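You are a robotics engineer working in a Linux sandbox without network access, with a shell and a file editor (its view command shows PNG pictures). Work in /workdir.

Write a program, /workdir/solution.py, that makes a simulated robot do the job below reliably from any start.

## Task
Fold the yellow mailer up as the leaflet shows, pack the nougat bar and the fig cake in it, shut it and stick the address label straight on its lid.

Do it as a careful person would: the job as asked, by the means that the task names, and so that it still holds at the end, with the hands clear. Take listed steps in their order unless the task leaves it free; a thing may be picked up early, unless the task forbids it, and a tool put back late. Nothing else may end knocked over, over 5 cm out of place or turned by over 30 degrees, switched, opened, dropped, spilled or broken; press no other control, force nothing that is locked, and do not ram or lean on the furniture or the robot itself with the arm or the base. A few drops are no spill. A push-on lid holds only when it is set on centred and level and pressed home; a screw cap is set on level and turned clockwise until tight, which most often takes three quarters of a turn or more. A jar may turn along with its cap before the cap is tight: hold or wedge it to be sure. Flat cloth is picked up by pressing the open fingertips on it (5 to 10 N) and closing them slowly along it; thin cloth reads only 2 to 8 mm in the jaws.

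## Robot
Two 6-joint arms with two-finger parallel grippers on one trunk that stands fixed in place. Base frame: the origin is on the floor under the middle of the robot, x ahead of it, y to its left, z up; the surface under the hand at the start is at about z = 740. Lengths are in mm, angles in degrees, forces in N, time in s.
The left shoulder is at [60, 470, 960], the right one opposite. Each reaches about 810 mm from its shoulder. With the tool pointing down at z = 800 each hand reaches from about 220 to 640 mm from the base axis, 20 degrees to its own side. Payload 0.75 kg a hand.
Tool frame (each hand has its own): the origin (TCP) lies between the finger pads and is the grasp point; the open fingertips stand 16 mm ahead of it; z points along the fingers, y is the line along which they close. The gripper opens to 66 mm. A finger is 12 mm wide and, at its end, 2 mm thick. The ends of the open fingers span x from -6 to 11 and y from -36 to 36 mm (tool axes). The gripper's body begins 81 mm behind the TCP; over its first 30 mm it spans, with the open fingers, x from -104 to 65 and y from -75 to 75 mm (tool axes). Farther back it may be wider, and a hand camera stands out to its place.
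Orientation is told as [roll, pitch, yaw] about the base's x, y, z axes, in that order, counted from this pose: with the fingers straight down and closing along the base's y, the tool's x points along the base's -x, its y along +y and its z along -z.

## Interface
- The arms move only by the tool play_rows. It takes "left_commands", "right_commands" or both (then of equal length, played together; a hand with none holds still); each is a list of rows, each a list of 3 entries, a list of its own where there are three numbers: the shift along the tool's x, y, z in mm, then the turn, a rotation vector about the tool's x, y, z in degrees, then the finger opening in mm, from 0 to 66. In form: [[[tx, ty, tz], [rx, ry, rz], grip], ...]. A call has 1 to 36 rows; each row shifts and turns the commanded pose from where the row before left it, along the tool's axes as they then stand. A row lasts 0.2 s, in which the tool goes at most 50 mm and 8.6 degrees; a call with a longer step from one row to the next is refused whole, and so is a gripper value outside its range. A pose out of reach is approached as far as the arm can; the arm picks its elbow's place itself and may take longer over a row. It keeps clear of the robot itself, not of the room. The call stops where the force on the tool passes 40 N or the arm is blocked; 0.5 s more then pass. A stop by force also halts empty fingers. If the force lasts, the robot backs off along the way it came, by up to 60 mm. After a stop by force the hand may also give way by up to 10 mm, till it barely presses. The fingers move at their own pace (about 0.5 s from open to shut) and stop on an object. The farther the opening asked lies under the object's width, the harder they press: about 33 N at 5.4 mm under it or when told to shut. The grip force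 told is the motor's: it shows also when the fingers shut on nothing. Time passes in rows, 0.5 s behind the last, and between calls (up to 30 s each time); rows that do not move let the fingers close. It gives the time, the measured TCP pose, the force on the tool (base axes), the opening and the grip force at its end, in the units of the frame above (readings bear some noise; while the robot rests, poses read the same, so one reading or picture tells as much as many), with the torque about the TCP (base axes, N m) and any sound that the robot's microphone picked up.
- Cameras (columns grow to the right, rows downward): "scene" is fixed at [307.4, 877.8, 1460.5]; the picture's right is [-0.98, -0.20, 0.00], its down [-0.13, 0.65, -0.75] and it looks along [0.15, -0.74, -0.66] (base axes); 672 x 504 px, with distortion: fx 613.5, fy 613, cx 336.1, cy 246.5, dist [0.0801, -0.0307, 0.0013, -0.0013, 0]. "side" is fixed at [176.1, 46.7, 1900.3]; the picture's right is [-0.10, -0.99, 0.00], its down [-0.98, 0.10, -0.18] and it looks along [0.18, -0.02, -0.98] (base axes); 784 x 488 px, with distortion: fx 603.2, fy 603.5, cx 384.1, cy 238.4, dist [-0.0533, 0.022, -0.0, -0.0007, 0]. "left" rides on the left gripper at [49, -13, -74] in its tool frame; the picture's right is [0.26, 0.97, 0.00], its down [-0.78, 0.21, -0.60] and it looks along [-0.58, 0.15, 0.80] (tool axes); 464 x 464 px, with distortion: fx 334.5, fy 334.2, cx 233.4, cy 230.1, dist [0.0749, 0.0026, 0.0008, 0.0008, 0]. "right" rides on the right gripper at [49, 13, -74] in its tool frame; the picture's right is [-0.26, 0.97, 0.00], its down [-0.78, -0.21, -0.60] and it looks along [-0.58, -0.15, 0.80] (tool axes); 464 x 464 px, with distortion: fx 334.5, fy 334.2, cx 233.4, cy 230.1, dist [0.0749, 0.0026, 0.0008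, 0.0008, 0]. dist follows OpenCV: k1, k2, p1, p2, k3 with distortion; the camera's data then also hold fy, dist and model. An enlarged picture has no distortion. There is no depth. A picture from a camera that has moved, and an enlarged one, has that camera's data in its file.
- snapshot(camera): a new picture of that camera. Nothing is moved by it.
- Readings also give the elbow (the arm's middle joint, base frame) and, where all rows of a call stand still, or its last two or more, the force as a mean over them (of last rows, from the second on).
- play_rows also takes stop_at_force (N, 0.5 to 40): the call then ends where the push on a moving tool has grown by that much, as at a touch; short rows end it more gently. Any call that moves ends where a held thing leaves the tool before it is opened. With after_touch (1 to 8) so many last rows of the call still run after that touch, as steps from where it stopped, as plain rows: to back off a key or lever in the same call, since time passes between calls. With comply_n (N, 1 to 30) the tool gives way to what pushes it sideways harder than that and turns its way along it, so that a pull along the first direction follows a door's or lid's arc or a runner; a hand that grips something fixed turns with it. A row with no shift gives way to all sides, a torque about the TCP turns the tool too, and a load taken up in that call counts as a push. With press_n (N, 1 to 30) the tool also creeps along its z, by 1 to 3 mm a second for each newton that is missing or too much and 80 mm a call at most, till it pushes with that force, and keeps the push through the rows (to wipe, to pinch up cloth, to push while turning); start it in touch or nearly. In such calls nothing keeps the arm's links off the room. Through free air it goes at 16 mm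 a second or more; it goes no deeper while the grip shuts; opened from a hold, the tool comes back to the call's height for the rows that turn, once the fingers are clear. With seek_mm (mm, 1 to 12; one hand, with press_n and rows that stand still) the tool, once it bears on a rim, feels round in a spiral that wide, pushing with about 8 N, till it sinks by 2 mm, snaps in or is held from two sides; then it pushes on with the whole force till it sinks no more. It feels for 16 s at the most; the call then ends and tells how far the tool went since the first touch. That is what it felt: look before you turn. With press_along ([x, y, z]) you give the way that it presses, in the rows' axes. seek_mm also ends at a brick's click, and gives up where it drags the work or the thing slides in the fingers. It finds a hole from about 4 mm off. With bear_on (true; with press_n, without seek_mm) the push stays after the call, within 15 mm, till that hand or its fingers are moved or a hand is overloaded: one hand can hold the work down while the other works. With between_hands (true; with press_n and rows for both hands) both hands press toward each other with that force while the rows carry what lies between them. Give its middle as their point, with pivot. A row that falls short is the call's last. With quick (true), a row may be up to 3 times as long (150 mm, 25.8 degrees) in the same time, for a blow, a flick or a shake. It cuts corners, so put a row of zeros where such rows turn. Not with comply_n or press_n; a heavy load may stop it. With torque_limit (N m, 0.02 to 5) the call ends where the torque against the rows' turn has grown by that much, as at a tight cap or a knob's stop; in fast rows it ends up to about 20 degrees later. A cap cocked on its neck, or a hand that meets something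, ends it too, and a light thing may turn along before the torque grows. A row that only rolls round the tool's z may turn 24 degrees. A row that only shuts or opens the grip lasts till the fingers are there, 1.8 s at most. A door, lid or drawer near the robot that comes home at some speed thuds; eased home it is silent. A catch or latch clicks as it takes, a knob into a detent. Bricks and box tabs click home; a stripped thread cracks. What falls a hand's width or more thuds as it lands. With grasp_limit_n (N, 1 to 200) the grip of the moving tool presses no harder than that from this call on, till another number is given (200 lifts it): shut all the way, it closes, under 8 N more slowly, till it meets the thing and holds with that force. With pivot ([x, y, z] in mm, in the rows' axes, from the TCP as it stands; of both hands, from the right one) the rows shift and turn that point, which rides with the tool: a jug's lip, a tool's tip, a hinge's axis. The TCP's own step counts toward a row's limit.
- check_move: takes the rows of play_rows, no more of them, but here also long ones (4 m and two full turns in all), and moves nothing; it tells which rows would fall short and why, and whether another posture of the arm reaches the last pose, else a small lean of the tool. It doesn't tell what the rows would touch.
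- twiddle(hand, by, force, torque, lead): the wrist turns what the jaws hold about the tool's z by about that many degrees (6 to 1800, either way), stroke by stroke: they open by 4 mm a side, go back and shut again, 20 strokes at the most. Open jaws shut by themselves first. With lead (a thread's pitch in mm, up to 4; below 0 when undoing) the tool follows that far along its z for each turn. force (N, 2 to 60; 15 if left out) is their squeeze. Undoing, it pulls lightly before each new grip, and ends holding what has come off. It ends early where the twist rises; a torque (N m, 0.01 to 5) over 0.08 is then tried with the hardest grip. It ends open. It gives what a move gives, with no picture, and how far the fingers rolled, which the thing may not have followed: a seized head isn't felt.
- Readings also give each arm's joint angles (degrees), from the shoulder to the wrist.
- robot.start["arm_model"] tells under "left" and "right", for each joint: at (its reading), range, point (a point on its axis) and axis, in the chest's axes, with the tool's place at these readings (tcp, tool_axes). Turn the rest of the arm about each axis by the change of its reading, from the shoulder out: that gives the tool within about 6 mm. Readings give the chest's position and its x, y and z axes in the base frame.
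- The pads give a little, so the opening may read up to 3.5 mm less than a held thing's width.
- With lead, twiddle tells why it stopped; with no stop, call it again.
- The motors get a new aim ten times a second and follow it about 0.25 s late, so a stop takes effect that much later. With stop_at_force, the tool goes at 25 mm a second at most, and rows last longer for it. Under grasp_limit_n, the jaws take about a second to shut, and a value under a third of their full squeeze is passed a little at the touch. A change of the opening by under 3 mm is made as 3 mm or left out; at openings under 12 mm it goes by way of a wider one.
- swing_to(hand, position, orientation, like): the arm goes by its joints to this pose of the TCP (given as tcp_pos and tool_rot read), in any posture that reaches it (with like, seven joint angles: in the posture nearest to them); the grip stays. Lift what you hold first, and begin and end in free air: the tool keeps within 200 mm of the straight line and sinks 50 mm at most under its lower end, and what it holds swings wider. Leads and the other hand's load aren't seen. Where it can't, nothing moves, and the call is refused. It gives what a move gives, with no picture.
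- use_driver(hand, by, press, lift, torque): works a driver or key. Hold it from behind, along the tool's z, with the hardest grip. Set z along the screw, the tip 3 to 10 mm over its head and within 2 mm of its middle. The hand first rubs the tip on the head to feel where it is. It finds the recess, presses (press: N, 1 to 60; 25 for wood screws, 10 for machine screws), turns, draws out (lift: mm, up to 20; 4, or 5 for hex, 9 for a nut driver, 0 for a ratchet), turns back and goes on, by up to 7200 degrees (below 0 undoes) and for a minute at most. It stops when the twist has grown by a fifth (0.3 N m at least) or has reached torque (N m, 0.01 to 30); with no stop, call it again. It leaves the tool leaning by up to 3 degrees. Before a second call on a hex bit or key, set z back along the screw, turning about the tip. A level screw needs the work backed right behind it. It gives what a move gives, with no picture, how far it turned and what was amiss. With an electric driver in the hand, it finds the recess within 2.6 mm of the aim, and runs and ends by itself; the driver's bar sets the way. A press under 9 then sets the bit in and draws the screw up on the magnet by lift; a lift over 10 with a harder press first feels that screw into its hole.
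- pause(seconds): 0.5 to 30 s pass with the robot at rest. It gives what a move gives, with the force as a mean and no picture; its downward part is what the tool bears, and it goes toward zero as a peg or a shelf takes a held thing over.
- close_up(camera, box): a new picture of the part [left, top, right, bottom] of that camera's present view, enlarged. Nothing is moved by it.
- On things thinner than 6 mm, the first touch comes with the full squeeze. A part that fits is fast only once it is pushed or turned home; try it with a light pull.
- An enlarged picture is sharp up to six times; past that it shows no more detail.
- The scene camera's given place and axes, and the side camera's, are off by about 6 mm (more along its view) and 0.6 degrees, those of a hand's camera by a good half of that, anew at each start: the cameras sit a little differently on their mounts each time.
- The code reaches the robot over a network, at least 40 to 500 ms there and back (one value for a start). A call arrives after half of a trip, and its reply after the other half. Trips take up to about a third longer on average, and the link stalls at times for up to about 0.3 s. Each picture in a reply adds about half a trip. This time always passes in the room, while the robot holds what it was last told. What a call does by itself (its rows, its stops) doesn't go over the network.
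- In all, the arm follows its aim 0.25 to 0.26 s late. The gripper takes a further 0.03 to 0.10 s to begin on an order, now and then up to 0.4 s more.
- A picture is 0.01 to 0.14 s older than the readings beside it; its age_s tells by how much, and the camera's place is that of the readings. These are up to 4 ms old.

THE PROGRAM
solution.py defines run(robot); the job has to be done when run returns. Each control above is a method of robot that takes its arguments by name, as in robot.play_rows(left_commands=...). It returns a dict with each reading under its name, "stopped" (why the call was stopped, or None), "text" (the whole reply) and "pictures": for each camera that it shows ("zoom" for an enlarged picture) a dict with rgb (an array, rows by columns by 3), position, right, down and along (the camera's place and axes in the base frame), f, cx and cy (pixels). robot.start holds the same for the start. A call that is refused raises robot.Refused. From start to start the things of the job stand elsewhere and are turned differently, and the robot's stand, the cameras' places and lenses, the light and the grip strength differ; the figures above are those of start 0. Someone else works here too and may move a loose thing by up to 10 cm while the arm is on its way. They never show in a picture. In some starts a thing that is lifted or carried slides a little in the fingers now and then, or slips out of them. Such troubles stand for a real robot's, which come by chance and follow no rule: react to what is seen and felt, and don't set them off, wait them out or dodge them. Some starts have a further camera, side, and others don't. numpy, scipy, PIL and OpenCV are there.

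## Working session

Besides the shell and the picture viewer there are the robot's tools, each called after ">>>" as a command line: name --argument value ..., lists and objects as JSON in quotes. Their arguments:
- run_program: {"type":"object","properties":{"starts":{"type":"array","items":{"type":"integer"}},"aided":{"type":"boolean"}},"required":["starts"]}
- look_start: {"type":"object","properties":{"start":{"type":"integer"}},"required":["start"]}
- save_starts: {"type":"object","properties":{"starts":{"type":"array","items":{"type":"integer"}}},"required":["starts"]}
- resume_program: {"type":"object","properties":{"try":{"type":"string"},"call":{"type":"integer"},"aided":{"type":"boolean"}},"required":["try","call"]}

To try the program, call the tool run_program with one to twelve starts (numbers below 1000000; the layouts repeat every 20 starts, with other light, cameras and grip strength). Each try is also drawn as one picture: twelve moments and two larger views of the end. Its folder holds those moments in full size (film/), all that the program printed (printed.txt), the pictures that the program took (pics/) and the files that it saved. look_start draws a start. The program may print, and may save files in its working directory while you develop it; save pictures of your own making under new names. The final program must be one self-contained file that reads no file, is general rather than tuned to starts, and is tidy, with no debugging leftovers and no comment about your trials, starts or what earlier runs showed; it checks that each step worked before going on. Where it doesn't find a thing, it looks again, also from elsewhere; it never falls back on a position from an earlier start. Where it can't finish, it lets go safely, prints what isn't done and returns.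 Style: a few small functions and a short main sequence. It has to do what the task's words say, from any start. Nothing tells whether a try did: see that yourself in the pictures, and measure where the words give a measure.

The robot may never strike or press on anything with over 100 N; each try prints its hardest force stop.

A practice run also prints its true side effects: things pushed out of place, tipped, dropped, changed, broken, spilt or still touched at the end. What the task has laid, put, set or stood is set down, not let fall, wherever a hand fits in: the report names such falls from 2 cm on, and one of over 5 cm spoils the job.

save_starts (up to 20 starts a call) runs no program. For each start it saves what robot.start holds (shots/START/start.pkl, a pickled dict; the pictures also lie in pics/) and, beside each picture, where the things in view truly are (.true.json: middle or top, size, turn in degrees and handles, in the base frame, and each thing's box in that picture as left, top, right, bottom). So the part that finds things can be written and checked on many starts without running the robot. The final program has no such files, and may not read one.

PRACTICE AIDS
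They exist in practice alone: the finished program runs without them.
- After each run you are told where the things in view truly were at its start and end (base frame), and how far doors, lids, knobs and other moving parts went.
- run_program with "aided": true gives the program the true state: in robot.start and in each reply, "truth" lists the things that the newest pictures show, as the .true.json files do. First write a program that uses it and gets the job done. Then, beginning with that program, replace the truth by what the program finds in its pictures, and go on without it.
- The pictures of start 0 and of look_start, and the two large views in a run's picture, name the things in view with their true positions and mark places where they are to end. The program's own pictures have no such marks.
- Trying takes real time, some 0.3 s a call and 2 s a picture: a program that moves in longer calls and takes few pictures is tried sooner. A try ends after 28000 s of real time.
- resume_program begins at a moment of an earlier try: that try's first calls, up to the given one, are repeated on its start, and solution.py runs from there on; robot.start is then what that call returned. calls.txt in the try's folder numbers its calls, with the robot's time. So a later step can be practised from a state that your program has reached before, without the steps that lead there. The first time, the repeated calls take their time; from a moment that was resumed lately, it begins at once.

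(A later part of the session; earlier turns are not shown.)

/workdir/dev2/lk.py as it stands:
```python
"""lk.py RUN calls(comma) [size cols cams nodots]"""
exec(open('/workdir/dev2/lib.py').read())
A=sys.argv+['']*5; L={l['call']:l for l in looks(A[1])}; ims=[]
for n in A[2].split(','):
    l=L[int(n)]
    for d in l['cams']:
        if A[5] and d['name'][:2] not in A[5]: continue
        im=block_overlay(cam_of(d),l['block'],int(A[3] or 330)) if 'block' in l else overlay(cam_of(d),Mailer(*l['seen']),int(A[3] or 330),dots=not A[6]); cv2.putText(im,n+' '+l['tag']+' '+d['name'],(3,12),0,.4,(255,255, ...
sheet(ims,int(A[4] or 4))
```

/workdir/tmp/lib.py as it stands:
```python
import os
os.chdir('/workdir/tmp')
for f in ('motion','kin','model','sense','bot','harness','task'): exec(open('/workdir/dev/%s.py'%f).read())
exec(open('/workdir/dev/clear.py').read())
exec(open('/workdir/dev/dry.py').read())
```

```bash
cd /workdir && python3 dev2/lk.py 074 495,509,511,513 380 4 "" 1
```

```text
(no output)
```

View /workdir/tmp/a.png

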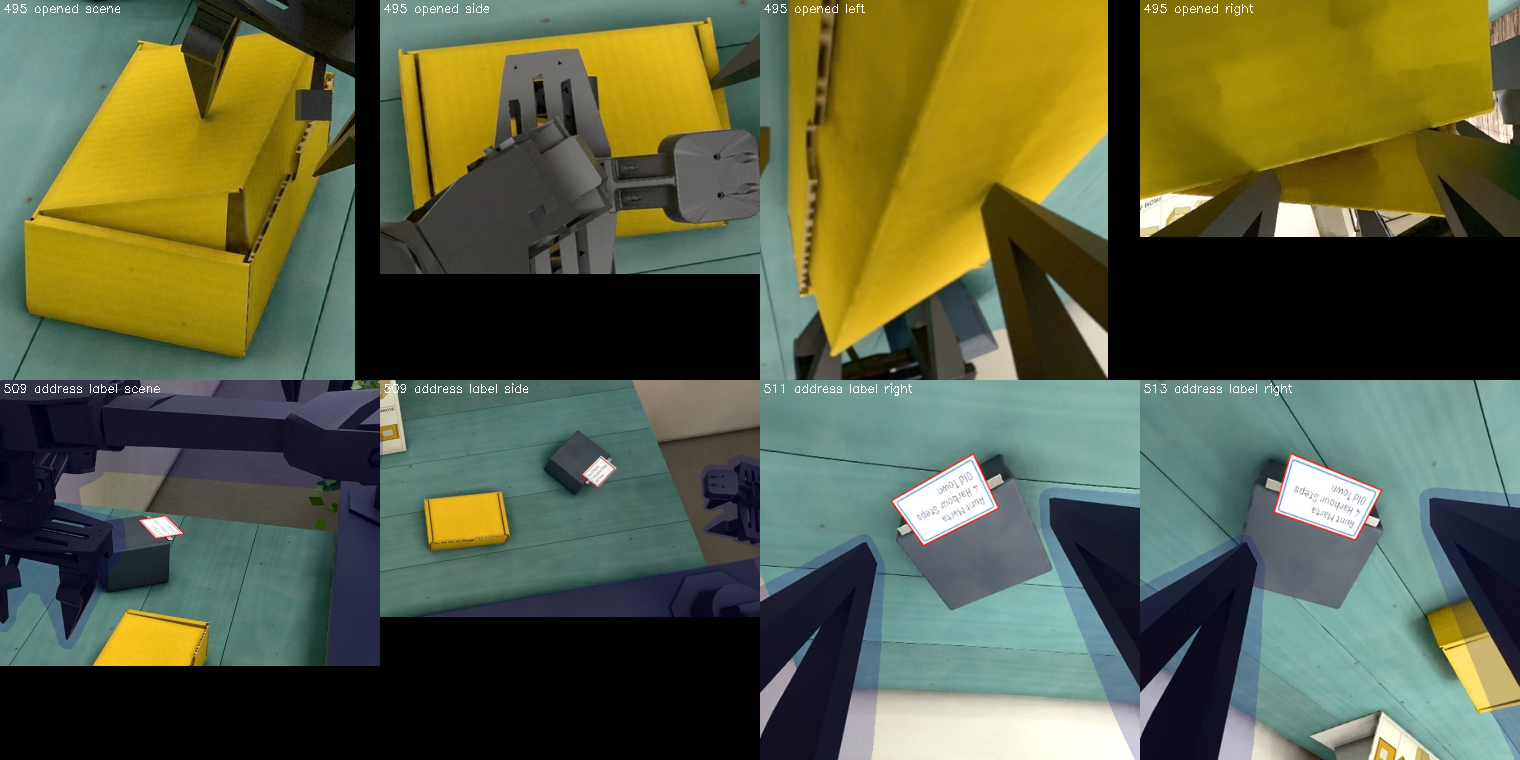

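```bash
cd /workdir && wc -l src/*.py && cat mk.sh n.sh && cat src/a_*.py src/b_*.py src/c_*.py
```

```text
  101 src/a_geometry.py
   62 src/b_mailer.py
  143 src/c_vision.py
   57 src/d_rig.py
  147 src/e_arms.py
  111 src/f_bench.py
   61 src/g_place.py
   43 src/h_hold.py
   48 src/i_walls.py
   67 src/j_sides.py
   46 src/k_lid.py
   58 src/l_goods.py
   34 src/m_label.py
   13 src/z_main.py
  991 total
#!/bin/bash
# usage: [UNTIL=step] [NOSIDE=1] mk.sh [RUN STEP]
cd /workdir; cat src/*.py dev2/harness.py $EXP > solution.py
if [ -n "$1" ]; then d=$(basename $(ls -d runs/$1* | head -1)); echo "RESUME=('$d','$2')" >> solution.py; echo $d $(grep "^== $2 #" runs/$d/notes.txt); else echo "RESUME=None" >> solution.py; fi
echo "UNTIL='$UNTIL'; NOSIDE=${NOSIDE:-0}" >> solution.py
python3 -m py_compile solution.py
#!/bin/bash
# n.sh RUNPREFIX [FROM [TO]] : notes between two step marks
for d in $(ls -d /workdir/runs/$1*); do echo "--- $(basename $d)"
awk -v a="== ${2:-place} #" -v b="== ${3:-zzz} #" 'index($0,a)==1{p=1} p{print} index($0,b)==1{p=0}' $d/notes.txt | grep -v "${SKIP:-zzzz}" | sed 's/  */ /g; s/\[ /[/g; s/ t [0-9.]* wall/ wall/' | cut -c1-${W:-170}; done
"""Folds the yellow mailer, packs the nougat bar and the fig cake, shuts it and sticks the label on.

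Lengths are in mm, angles in degrees, forces in N. Poses are 4 x 4 matrices in the base frame.
The mailer's frame lies under the middle of its base: x along its length, y toward the lid, z up.
"""
from typing import NamedTuple
import cv2
import numpy as np
from scipy import ndimage
from scipy.optimize import least_squares
from scipy.spatial.transform import Rotation
TABLE=740.
HANDS=('left','right')
SIDE={'left':1,'right':-1}
EX,EY,EZ=np.eye(3)
class Trouble(Exception):
    """A step did not work."""
def unit(v): return np.asarray(v,float)/(np.linalg.norm(v,axis=-1,keepdims=True)+1e-12)
def rot(vector): return Rotation.from_rotvec(np.array(vector,float),degrees=True).as_matrix()
def rotvec(R): return Rotation.from_matrix(R).as_rotvec(degrees=True)
def cos_sin(angle): return np.cos(np.radians(angle)),np.sin(np.radians(angle))
def Rx(angle):
    c,s=cos_sin(angle); return np.array([[1,0,0],[0,c,-s],[0,s,c]])
def Ry(angle):
    c,s=cos_sin(angle); return np.array([[c,0,s],[0,1,0],[-s,0,c]])
def Rz(angle):
    c,s=cos_sin(angle); return np.array([[c,-s,0],[s,c,0],[0,0,1]])
def pose(position,R):
    M=np.eye(4); M[:3,:3]=R; M[:3,3]=position; return M
def inv(M): return pose(-M[:3,:3].T@M[:3,3],M[:3,:3].T)
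def shift(*offset): return pose(offset,np.eye(3))
def about(point,R): return pose(np.array(point,float)-R@point,R)
def apply(M,points): return np.asarray(points,float)@M[:3,:3].T+M[:3,3]
def on_table(x,y,yaw): return pose([x,y,TABLE],Rz(yaw))
def yaw_of(M): return np.degrees(np.arctan2(M[1,0],M[0,0]))
def wrap(angle,period=360): return (angle+period/2)%period-period/2
def axes(z,y=None,x=None):
    """Orientation with this z axis, and its y or x axis as near to the given one as can be."""
    z=unit(z); x=unit(np.cross(np.cross(z,x) if y is None else y,z))
    return np.array([x,np.cross(z,x),z]).T
def nudge(M,change,centre=None):
    """Shifts a pose by the first three numbers and turns it about a centre by the last three."""
    return shift(*change[:3])@about(M[:3,3] if centre is None else centre,rot(change[3:6]))@M
def change_between(A,B,centre):
    E=A@inv(B); return np.r_[apply(E,centre)-centre,rotvec(E[:3,:3])]
def blend(A,B,t): return pose(A[:3,3]+(B[:3,3]-A[:3,3])*t,A[:3,:3]@rot(rotvec(A[:3,:3].T@B[:3,:3])*t))
def apart(A,B):
    """Distance and angle between two poses."""
    return np.array([np.linalg.norm(A[:3,3]-B[:3,3]),np.linalg.norm(rotvec(A[:3,:3].T@B[:3,:3]))])
def between(keys,steps):
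    """Points along the polygon through the keys, no farther apart than the steps."""
    keys=np.array(keys,float); points=[]
    for a,b in zip(keys,keys[1:]):
        n=max(1,int(np.max(np.abs(b-a)/steps)+.99)); points+=[a+(b-a)*j/n for j in range(1,n+1)]
    return points
def corners(xs,ys,zs): return np.array([[x,y,z] for x in xs for y in ys for z in zs],float)
JOINT_LOW=np.array([-175,-104,2,-175,-105,-175.])
JOINT_HIGH=np.array([175,70,178,175,126,175.])
UPPER_ARM=np.array([60,0,300.])
FOREARM,WRIST=300.,199.7
TIP=np.array([2.5,0,14.5])
def shoulder(hand): return np.array([60,SIDE[hand]*470,960.])
def links(hand,q):
    """The tool's pose, and a point on each joint's axis with that axis."""
    side=SIDE[hand]; waist=Rz(-side*q[0]); upper=waist@Ry(q[1]); fore=upper@Ry(q[2]); rolled=fore@Rz(-side*q[3])
    tool=rolled@Ry(q[4])@Rz(-side*q[5]); base=shoulder(hand); elbow=base+upper@UPPER_ARM; wrist=elbow+fore[:,2]*FOREARM
    directions=[-side*EZ,waist[:,1],waist[:,1],-side*fore[:,2],rolled[:,1],-side*tool[:,2]]
    return pose(wrist+tool[:,2]*WRIST,tool),np.array([base,base,elbow,wrist,wrist,wrist]),np.array(directions)
def forward(hand,q): return links(hand,q)[0]
def jacobian(hand,q):
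    tool,points,directions=links(hand,q); return np.r_[np.cross(directions,tool[:3,3]-points).T,directions.T]
def inverse(hand,M,near=None):
    """Joint angles for a tool pose, with the wrist as near to the given angles as can be; None out of reach."""
    side=SIDE[hand]; w=M[:3,3]-M[:3,2]*WRIST-shoulder(hand); upper=np.linalg.norm(UPPER_ARM)
    cosine=(w@w-upper**2-FOREARM**2)/(2*upper*FOREARM)
    if abs(cosine)>1: return None
    bend=np.arccos(cosine); offset=np.arctan2(UPPER_ARM[0],UPPER_ARM[2])
    rise=np.arctan2(np.hypot(w[0],w[1]),w[2])-np.arctan2(FOREARM*np.sin(bend),upper+FOREARM*cosine)
    arm=np.degrees([-side*np.arctan2(w[1],w[0]),rise-offset,bend+offset]); G=(Rz(-side*arm[0])@Ry(arm[1]+arm[2])).T@M[:3,:3]
    wrist=np.degrees([-side*np.arctan2(G[1,2],G[0,2]),np.arccos(np.clip(G[2,2],-1,1)),-side*np.arctan2(G[2,1],-G[2,0])])
    if near is not None:
        options=[near[3:]+wrap(v-near[3:]) for v in (wrist,wrist*[1,-1,1]+[180,0,180])]
        wrist=min(options,key=lambda v:np.abs(v-near[3:]).sum())
    return np.r_[arm,wrist]
< truncated lines 160-172 >
...ection at the given point."""
    return tip(point,R,width/2*np.sign(R[:,1]@toward))
def lean(tilt,azimuth,roll=0):
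    """Fingers pointing down and leaning by tilt toward an azimuth; at roll 0 they close in the leaning plane."""
    return Rz(azimuth)@Ry(-tilt)@axes(-EZ,y=EX)@Rz(roll)
CARD=2.8
def mirrored(outline): return [(-x,y) for x,y in outline[::-1]]
def cutting_pattern():
    """For each panel: its parent, a point on their crease, the crease's axis and the outline in the flat blank."""
    middle={'base':(None,None,None,[(98.2,-59),(98.2,59)]),
        'front':('base',(0,-59),(-1,0),[(0,-108.5),(5,-109.8),(8.7,-113.5),(10,-118.5),(95,-118.5),(95,-59)]),
        'back':('base',(0,59),(1,0),[(95,59),(95,118)]),
        'lid':('back',(0,118),(1,0),[(87,118),(87,232.5)]),
        'tuck':('lid',(0,232.5),(1,0),[(82.3,232.5),(82.3,264.5),(80.8,272.2),(76.4,278.6),(70,283),(62.3,284.5)])}
    ear=[(95,62),(145.7,62),(149.7,66),(149.7,99.5),(124,113.7),(95,115.5)]
    ends={'outer':('base',[(98.2,-60.4),(157.2,-60.4),(157.2,60.4),(98.2,60.4)]),
        'top':('outer',[(157.2,-56.2),(164,-56.2),(164,56.2),(157.2,56.2)]),
        'inner':('top',[(164,-56.2),(220.6,-53),(220.6,53),(164,56.2)]),
        'back ear':('back',ear),'front ear':('front',[(x,-y) for x,y in ear[::-1]]),
        'wing':('lid',[(87,119.5),(95,121.5),(104,126.5),(113,134.5),(123,147),(136.5,167.5),(136.5,207),(87,225)])}
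    panels={name:(*crease,half+mirrored(half)) for name,(*crease,half) in middle.items()}
    for end in HANDS:
        for name,(parent,outline) in ends.items():
            parent=parent if parent in middle else f'{end} {parent}'; sign=-SIDE[end]
            panels[f'{end} {name}']=(parent,(sign*outline[0][0],0),(0,-sign),outline if sign>0 else mirrored(outline))
    return panels
PANELS=cutting_pattern()
NAMES=list(PANELS)
def panel_poses(angles):
    """Where each panel's part of the flat blank has got to, in the mailer's frame."""
    poses={'base':np.eye(4)}
    for name in NAMES[1:]:
        parent,point,axis,_=PANELS[name]; turn=(Rx if axis[0] else Ry)(sum(axis)*angles[name])
        poses[name]=poses[parent]@about([*point,CARD/2],turn)
    return poses
def lineage(name): return [name]+lineage(PANELS[name][0]) if name else []
HANGS_ON=np.array([[other in lineage(name) for other in NAMES[1:]] for name in NAMES])
def draw_sheet():
    sheet=np.full((1280,1280),-1,np.int16)
    for i,name in enumerate(NAMES): cv2.fillPoly(sheet,[np.round(np.array(PANELS[name][3])*2+640).astype(np.int32)],i)
    return sheet
SHEET=draw_sheet()
def panel_at(points):
    """Number of the panel at each point of the flat blank, -1 beside it."""
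    cell=np.clip(points[...,:2]*2+640.5,0,1279).astype(int); return SHEET[cell[...,1],cell[...,0]]
def outline_marks(step=5):
    """Points along all outlines: their panel, place, outward direction, and the panel beyond them (-1 at a cut edge)."""
    marks=[]
    for i,name in enumerate(NAMES):
        outline=np.c_[PANELS[name][3],np.full(len(PANELS[name][3]),CARD/2)]
        for a,b in zip(outline,np.roll(outline,-1,0)):
            n=int(np.linalg.norm(b-a)/step); marks+=[(i,a+(b-a)*(j+.5)/n,np.cross(unit(b-a),EZ)) for j in range(n)]
    panel,place,outward=map(np.array,zip(*marks)); return panel,place,outward,panel_at(place+outward*.9)
MARK_PANEL,MARK_PLACE,MARK_OUT,MARK_BEYOND=outline_marks()
FACE_PLACE=corners(np.arange(-217,220,14),np.arange(-112,285,14),[CARD/2])
FACE_PLACE=FACE_PLACE[panel_at(FACE_PLACE)>=0]
class Mailer:
    """What is believed of the mailer: its pose, the angle of each crease and how doubtful that is."""
    def __init__(self,where,angles=None):
        self.pose=where; self.angles=dict(angles or dict.fromkeys(NAMES[1:],0.)); self.doubt=dict.fromkeys(NAMES[1:],.5)
    def bend(self,name,angle,doubt=10.):
        self.angles[name]=float(angle); self.doubt[name]=doubt
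    def frames(self): return self.pose@np.array(list(panel_poses(self.angles).values()))
    def points(self):
        """Points spread over all its panels."""
        frames=self.frames()[panel_at(FACE_PLACE)]
        return np.einsum('nij,nj->ni',frames[:,:3,:3],FACE_PLACE)+frames[:,:3,3]
class Camera:
    """A picture with its lens, the place it was taken from, and the pixels that the robot itself may cover."""
    def __init__(self,picture):
        self.rgb=picture['rgb'].astype(np.float32); self.size=np.array(self.rgb.shape[1::-1])
        self.focal=np.array([picture['f'],picture.get('fy',picture['f'])]); self.centre=np.array([picture['cx'],picture['cy']])
        self.distortion=np.array(picture.get('dist',np.zeros(5)),float); self.hidden=np.zeros(self.rgb.shape[:2],np.uint8)
        self.pose=pose(picture['position'],axes(picture['along'],x=picture['right'])); self.play=1.
    def project(self,points,where=None):
        local=apply(inv(self.pose if where is None else where),points); depth=np.maximum(local[...,2],1e-3)
        x,y=np.clip(local[...,0]/depth,-9,9),np.clip(local[...,1]/depth,-9,9); r=np.minimum(x*x+y*y,1.3)
        k1,k2,p1,p2,k3=self.distortion; gain=1+r*(k1+r*(k2+r*k3))
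        return np.stack([x*gain+2*p1*x*y+p2*(r+2*x*x),y*gain+2*p2*x*y+p1*(r+2*y*y)],-1)*self.focal+self.centre
    def hide(self,piece,margin=5):
        depth=apply(inv(self.pose),piece)[:,2]; ahead=depth>10
        if ahead.sum()>2:
            hull=cv2.convexHull(self.project(piece[ahead]).astype(np.int32)); rim=int(2*margin*self.focal[0]/max(depth.max(),100))
            cv2.fillPoly(self.hidden,[hull],1); cv2.polylines(self.hidden,[hull],True,1,rim+1)
    def sample(self,points,where=None):
        """Colour at each point, and whether the picture shows that point."""
        pixels=self.project(points,where).astype(np.float32); shape=pixels.shape[:-1]
        pixels=np.resize(pixels,(pixels.size//2000+1,1000,2)); count=int(np.prod(shape))
        colour=cv2.remap(self.rgb,pixels,None,cv2.INTER_LINEAR).reshape(-1,3)[:count]
        hidden=cv2.remap(self.hidden,pixels,None,cv2.INTER_NEAREST,borderValue=1).ravel()[:count]
        return colour.reshape(*shape,3),hidden.reshape(shape)==0
def yellowness(colour): return (colour[...,:2].min(-1)-colour[...,2])/(colour.sum(-1)+30)
def like_card(colour): return np.clip((yellowness(colour)-.17)/.08,0,1)
def like_table(colour):
    red,green,blue=np.moveaxis(colour/(colour.sum(-1,keepdims=True)+30),-1,0)
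    return np.clip(np.minimum(2*green-red-blue-.05,green-red-.01)/.04,0,1)
def like_goods(colour): return 1-np.maximum(like_table(colour),like_card(colour))
def like_paper(colour): return np.clip((colour.min(-1)-95)/60,0,1)*like_goods(colour)
def like_cream(colour): return np.clip((colour.min(-1)-50)/30,0,1)*like_goods(colour)
def like_purple(colour): return np.clip((colour[...,::2].min(-1)-colour[...,1])/(colour.sum(-1)+30)/.04-.25,0,1)
def card_ahead(frames,eye,targets,skip=-1):
    """How far the rays from the eye go till they meet card, as a share of the way to their targets."""
    nearest=np.full(len(targets),np.inf)
    for i,frame in enumerate(frames):
        start=apply(inv(frame),eye); way=(targets-eye)@frame[:3,:3]
        for face in (.3,CARD-.3):
            t=(face-start[2])/(way[:,2]+1e-9); met=(panel_at(start+way*t[:,None])==i)&(t>0)&(skip!=i)
            nearest=np.where(met,np.minimum(nearest,t),nearest)
    return nearest
def visible_edges(frames,eye):
    """Marks on the outline of the faces turned to the eye: panel, place, direction along and across the edge, and kind.

    The kind is 0 before the background, 1 where the cut edge shows beyond the mark, 2 before more card.
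    """
    R=frames[MARK_PANEL,:3,:3]; place=np.einsum('nij,nj->ni',R,MARK_PLACE)+frames[MARK_PANEL,:3,3]
    out=np.einsum('nij,nj->ni',R,MARK_OUT); normal=R[:,:,2]; along=np.cross(normal,out); sight=unit(eye-place)
    across=unit(np.cross(along,sight)); across*=np.sign((across*out).sum(1))[:,None]; cut=MARK_BEYOND<0
    place=place+CARD/2*np.where(cut[:,None],normal*np.sign((normal*sight).sum(1))[:,None],across)
    distance=np.linalg.norm(place-eye,axis=1); free=card_ahead(frames,eye,place,MARK_PANEL)>1-3/distance
    backed=np.isfinite(card_ahead(frames,eye,place+4*across)); faced=np.isfinite(card_ahead(frames,eye,place-2.5*across))
    kind=np.where(backed,np.where((out*sight).sum(1)>.35,1,2),0); keep=free&faced&(cut|~backed)
    return MARK_PANEL[keep],place[keep],along[keep],across[keep],kind[keep]
def edge_offsets(camera,where,place,along,across,kind,reach):
    """How far across each edge the picture shows it, how sure that is, and whether the place is in view at all."""
    offset=np.linspace(-1,1,31)*reach[:,None]; half=np.maximum(.9*np.linalg.norm(place-where[:3,3],axis=1)/camera.focal[0],np.maximum(reach/12,.6))
    def beside(side):
        points=place[:,None]+across[:,None]*(offset+side*half[:,None])[...,None]
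        colour,shown=camera.sample(points[:,:,None]+along[:,None,None]*np.array([-1.7,0,1.7])[:,None],where)
        return colour.mean(2),shown.all(2)
    (inside,shown),(outside,_),(deep,_),(far,clear)=beside(-1),beside(1),beside(-2),beside(2)
    level=lambda colour:colour[...,:2].mean(-1)-colour[...,2]
    drop=(level(inside)-level(outside))/(np.maximum(level(deep),level(far)).clip(0)+12)
    paler=np.clip((yellowness(deep)-yellowness(far))/.2,0,1); kind=kind[:,None]
    strength=np.select([kind==0,kind==1],[drop.clip(0)*paler,drop.clip(0)*(.5+.5*paler)],np.abs(drop)*.8)
    strength=(strength*(yellowness(deep)>.2)*shown*clear)**2
    weight=strength*np.exp(-2*(offset/reach[:,None])**2); best=weight.argmax(1)[:,None]
    near=np.abs(offset-np.take_along_axis(offset,best,1))<=1.5*half[:,None]
    found=(offset*strength*near).sum(1)/((strength*near).sum(1)+1e-9); peak=np.take_along_axis(strength,best,1)[:,0]
    return found,peak/(peak+.04)*(weight*near).sum(1)/(weight.sum(1)+1e-9),shown[:,15]&clear[:,15]
def edge_slopes(frames,panel,place,across):
    """How far each mark moves across its edge with the mailer's shift, its turn and each crease's angle."""
    arms=[np.cross(place-frames[0,:3,3],across)]
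    for i,name in enumerate(NAMES[1:],1):
        _,point,axis,_=PANELS[name]; lever=np.cross(place-apply(frames[i],[*point,CARD/2]),across)
        arms.append((lever@frames[i,:3,:2]@axis*HANGS_ON[panel,i-1])[:,None])
    return np.c_[across,np.radians(np.hstack(arms))]
class Fit:
    """The mailer's model fitted to its edges in some pictures; doubt is the spread of the belief it starts from."""
    def __init__(self,cameras,belief,doubt):
        self.cameras=cameras; self.belief=belief; self.own=len(doubt)
        self.doubt=np.r_[doubt,np.repeat([camera.play for camera in cameras],3)]; self.change=np.zeros(len(self.doubt))
        for share in (1,1,.6,.6,.35,.2,.1,.05,0): self.improve(share)
    def mailer(self):
        angles={name:self.belief.angles[name]+change for name,change in zip(NAMES[1:],self.change[6:])}
        return Mailer(nudge(self.belief.pose,self.change),angles)
    def measure(self,share):
        frames=self.mailer().frames(); rows=[]
        for k,camera in enumerate(self.cameras):
            columns=slice(self.own+3*k,self.own+3*k+3); where=shift(*self.change[columns])@camera.pose
            panel,place,along,across,kind=visible_edges(frames,where[:3,3])
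            slope=np.zeros((len(place),len(self.doubt))); slope[:,:self.own]=edge_slopes(frames,panel,place,across); slope[:,columns]=-across
            reach=np.minimum(2.5+2.2*share*np.linalg.norm(slope*self.doubt,axis=1),35)
            found,sure,shown=edge_offsets(camera,where,place,along,across,kind,reach)
            rows.append([column[shown] for column in (slope,found,sure,reach,panel,kind)])
        return [np.concatenate(column) for column in zip(*rows)]
    def improve(self,share):
        slope,found,sure,reach,panel,kind=self.measure(share); step=np.zeros(len(self.doubt))
        base=.25*sure*np.where(kind>0,.5 if share<.5 else .1,1)
        for narrow in (.5,.25,.18,.18):
            spread=np.maximum(reach*narrow,.7); weight=base/(1+((found-slope@step)/spread)**2)**2/np.maximum(reach/8,.7)**2
            information=slope.T*weight@slope+np.diag(self.doubt**-2.)
            step=np.linalg.solve(information,slope.T@(weight*found)-self.change/self.doubt**2)
        self.change+=step; self.covariance=np.linalg.inv(information); self.spread=np.sqrt(np.diag(self.covariance))
        self.matched=(sure>.4)&(np.abs(found-slope@step)<1.5); self.panel=panel; self.kind=kind
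    def score(self):
        """Share of the outline in view that the pictures bear out."""
        return self.matched[self.kind==0].sum()/((self.kind==0).sum()+8)
    def support(self): return (self.matched[self.kind==0]-.5).sum()
def best_pose(rate,guess,reach,step,turn,turn_step):
    """Tries the poses on a grid in the plane of a guess; gives the best rating and its pose."""
    grid=lambda limit,size:np.arange(-int(limit/size),int(limit/size)+1)*size
    offsets=corners(grid(reach,step),grid(reach,step),[0])@guess[:3,:3].T; found=[]
    for yaw in grid(turn,turn_step):
        turned=guess@about([0,0,0],Rz(yaw)); ratings=rate(turned,offsets)-1e-5*(np.linalg.norm(offsets,axis=1)+abs(yaw))
        found.append((ratings.max(),shift(*offsets[ratings.argmax()])@turned))
    return max(found,key=lambda entry:entry[0])
def search_mailer(cameras,belief,reach,turn):
    """Pose near the believed one at which the mailer's panels cover card and no table in the pictures."""
    points=apply(inv(belief.pose),belief.points())[::2]
    def rate(where,offsets):
        samples=[camera.sample(apply(where,points)+offsets[:,None]) for camera in cameras]
        return sum(((like_card(colour)-like_table(colour))*shown).mean(1) for colour,shown in samples)
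    return best_pose(rate,best_pose(rate,belief.pose,reach,16,turn,8)[1],12,4,6,2)[1]
def rate_block(cameras,size,likeness,margin):
    """Rates poses of a block's top by how the pictures change across its silhouette: 1 is a perfect match."""
    half=np.array(size)/2; along=np.linspace(-.85,.85,7); out=np.repeat([EX,EY,-EX,-EY],len(along),0)
    rim=(out+np.cross(EZ,out)*np.tile(along,4)[:,None])*half
    def rate(where,offsets):
        total=seen=0
        for camera in cameras:
            facing=((apply(inv(where),camera.pose[:3,3])-rim)*out).sum(1)>0; edge=rim-np.outer(facing,EZ)*size[2]
            (inside,shown),(outside,clear)=[camera.sample(apply(where,edge+side*margin*out)+offsets[:,None]) for side in (-1,1)]
            total=total+((likeness(inside)-likeness(outside))*shown*clear).sum(1); seen=seen+(shown*clear).sum(1)
        return total/np.maximum(seen,.75*len(rim))
    return rate
def find_block(cameras,size,likeness,guess,reach,turn):
    """Rating and pose of the top of a block near a guess."""
    for margin,step in ((7,8),(3,3),(1.5,1),(1,.4)):
        guess=best_pose(rate_block(cameras,size,likeness,margin),guess,reach,step,turn,step)[1]; reach=turn=1.3*step
    return rate_block(cameras,size,likeness,3)(guess,np.zeros((1,3)))[0],guess
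```

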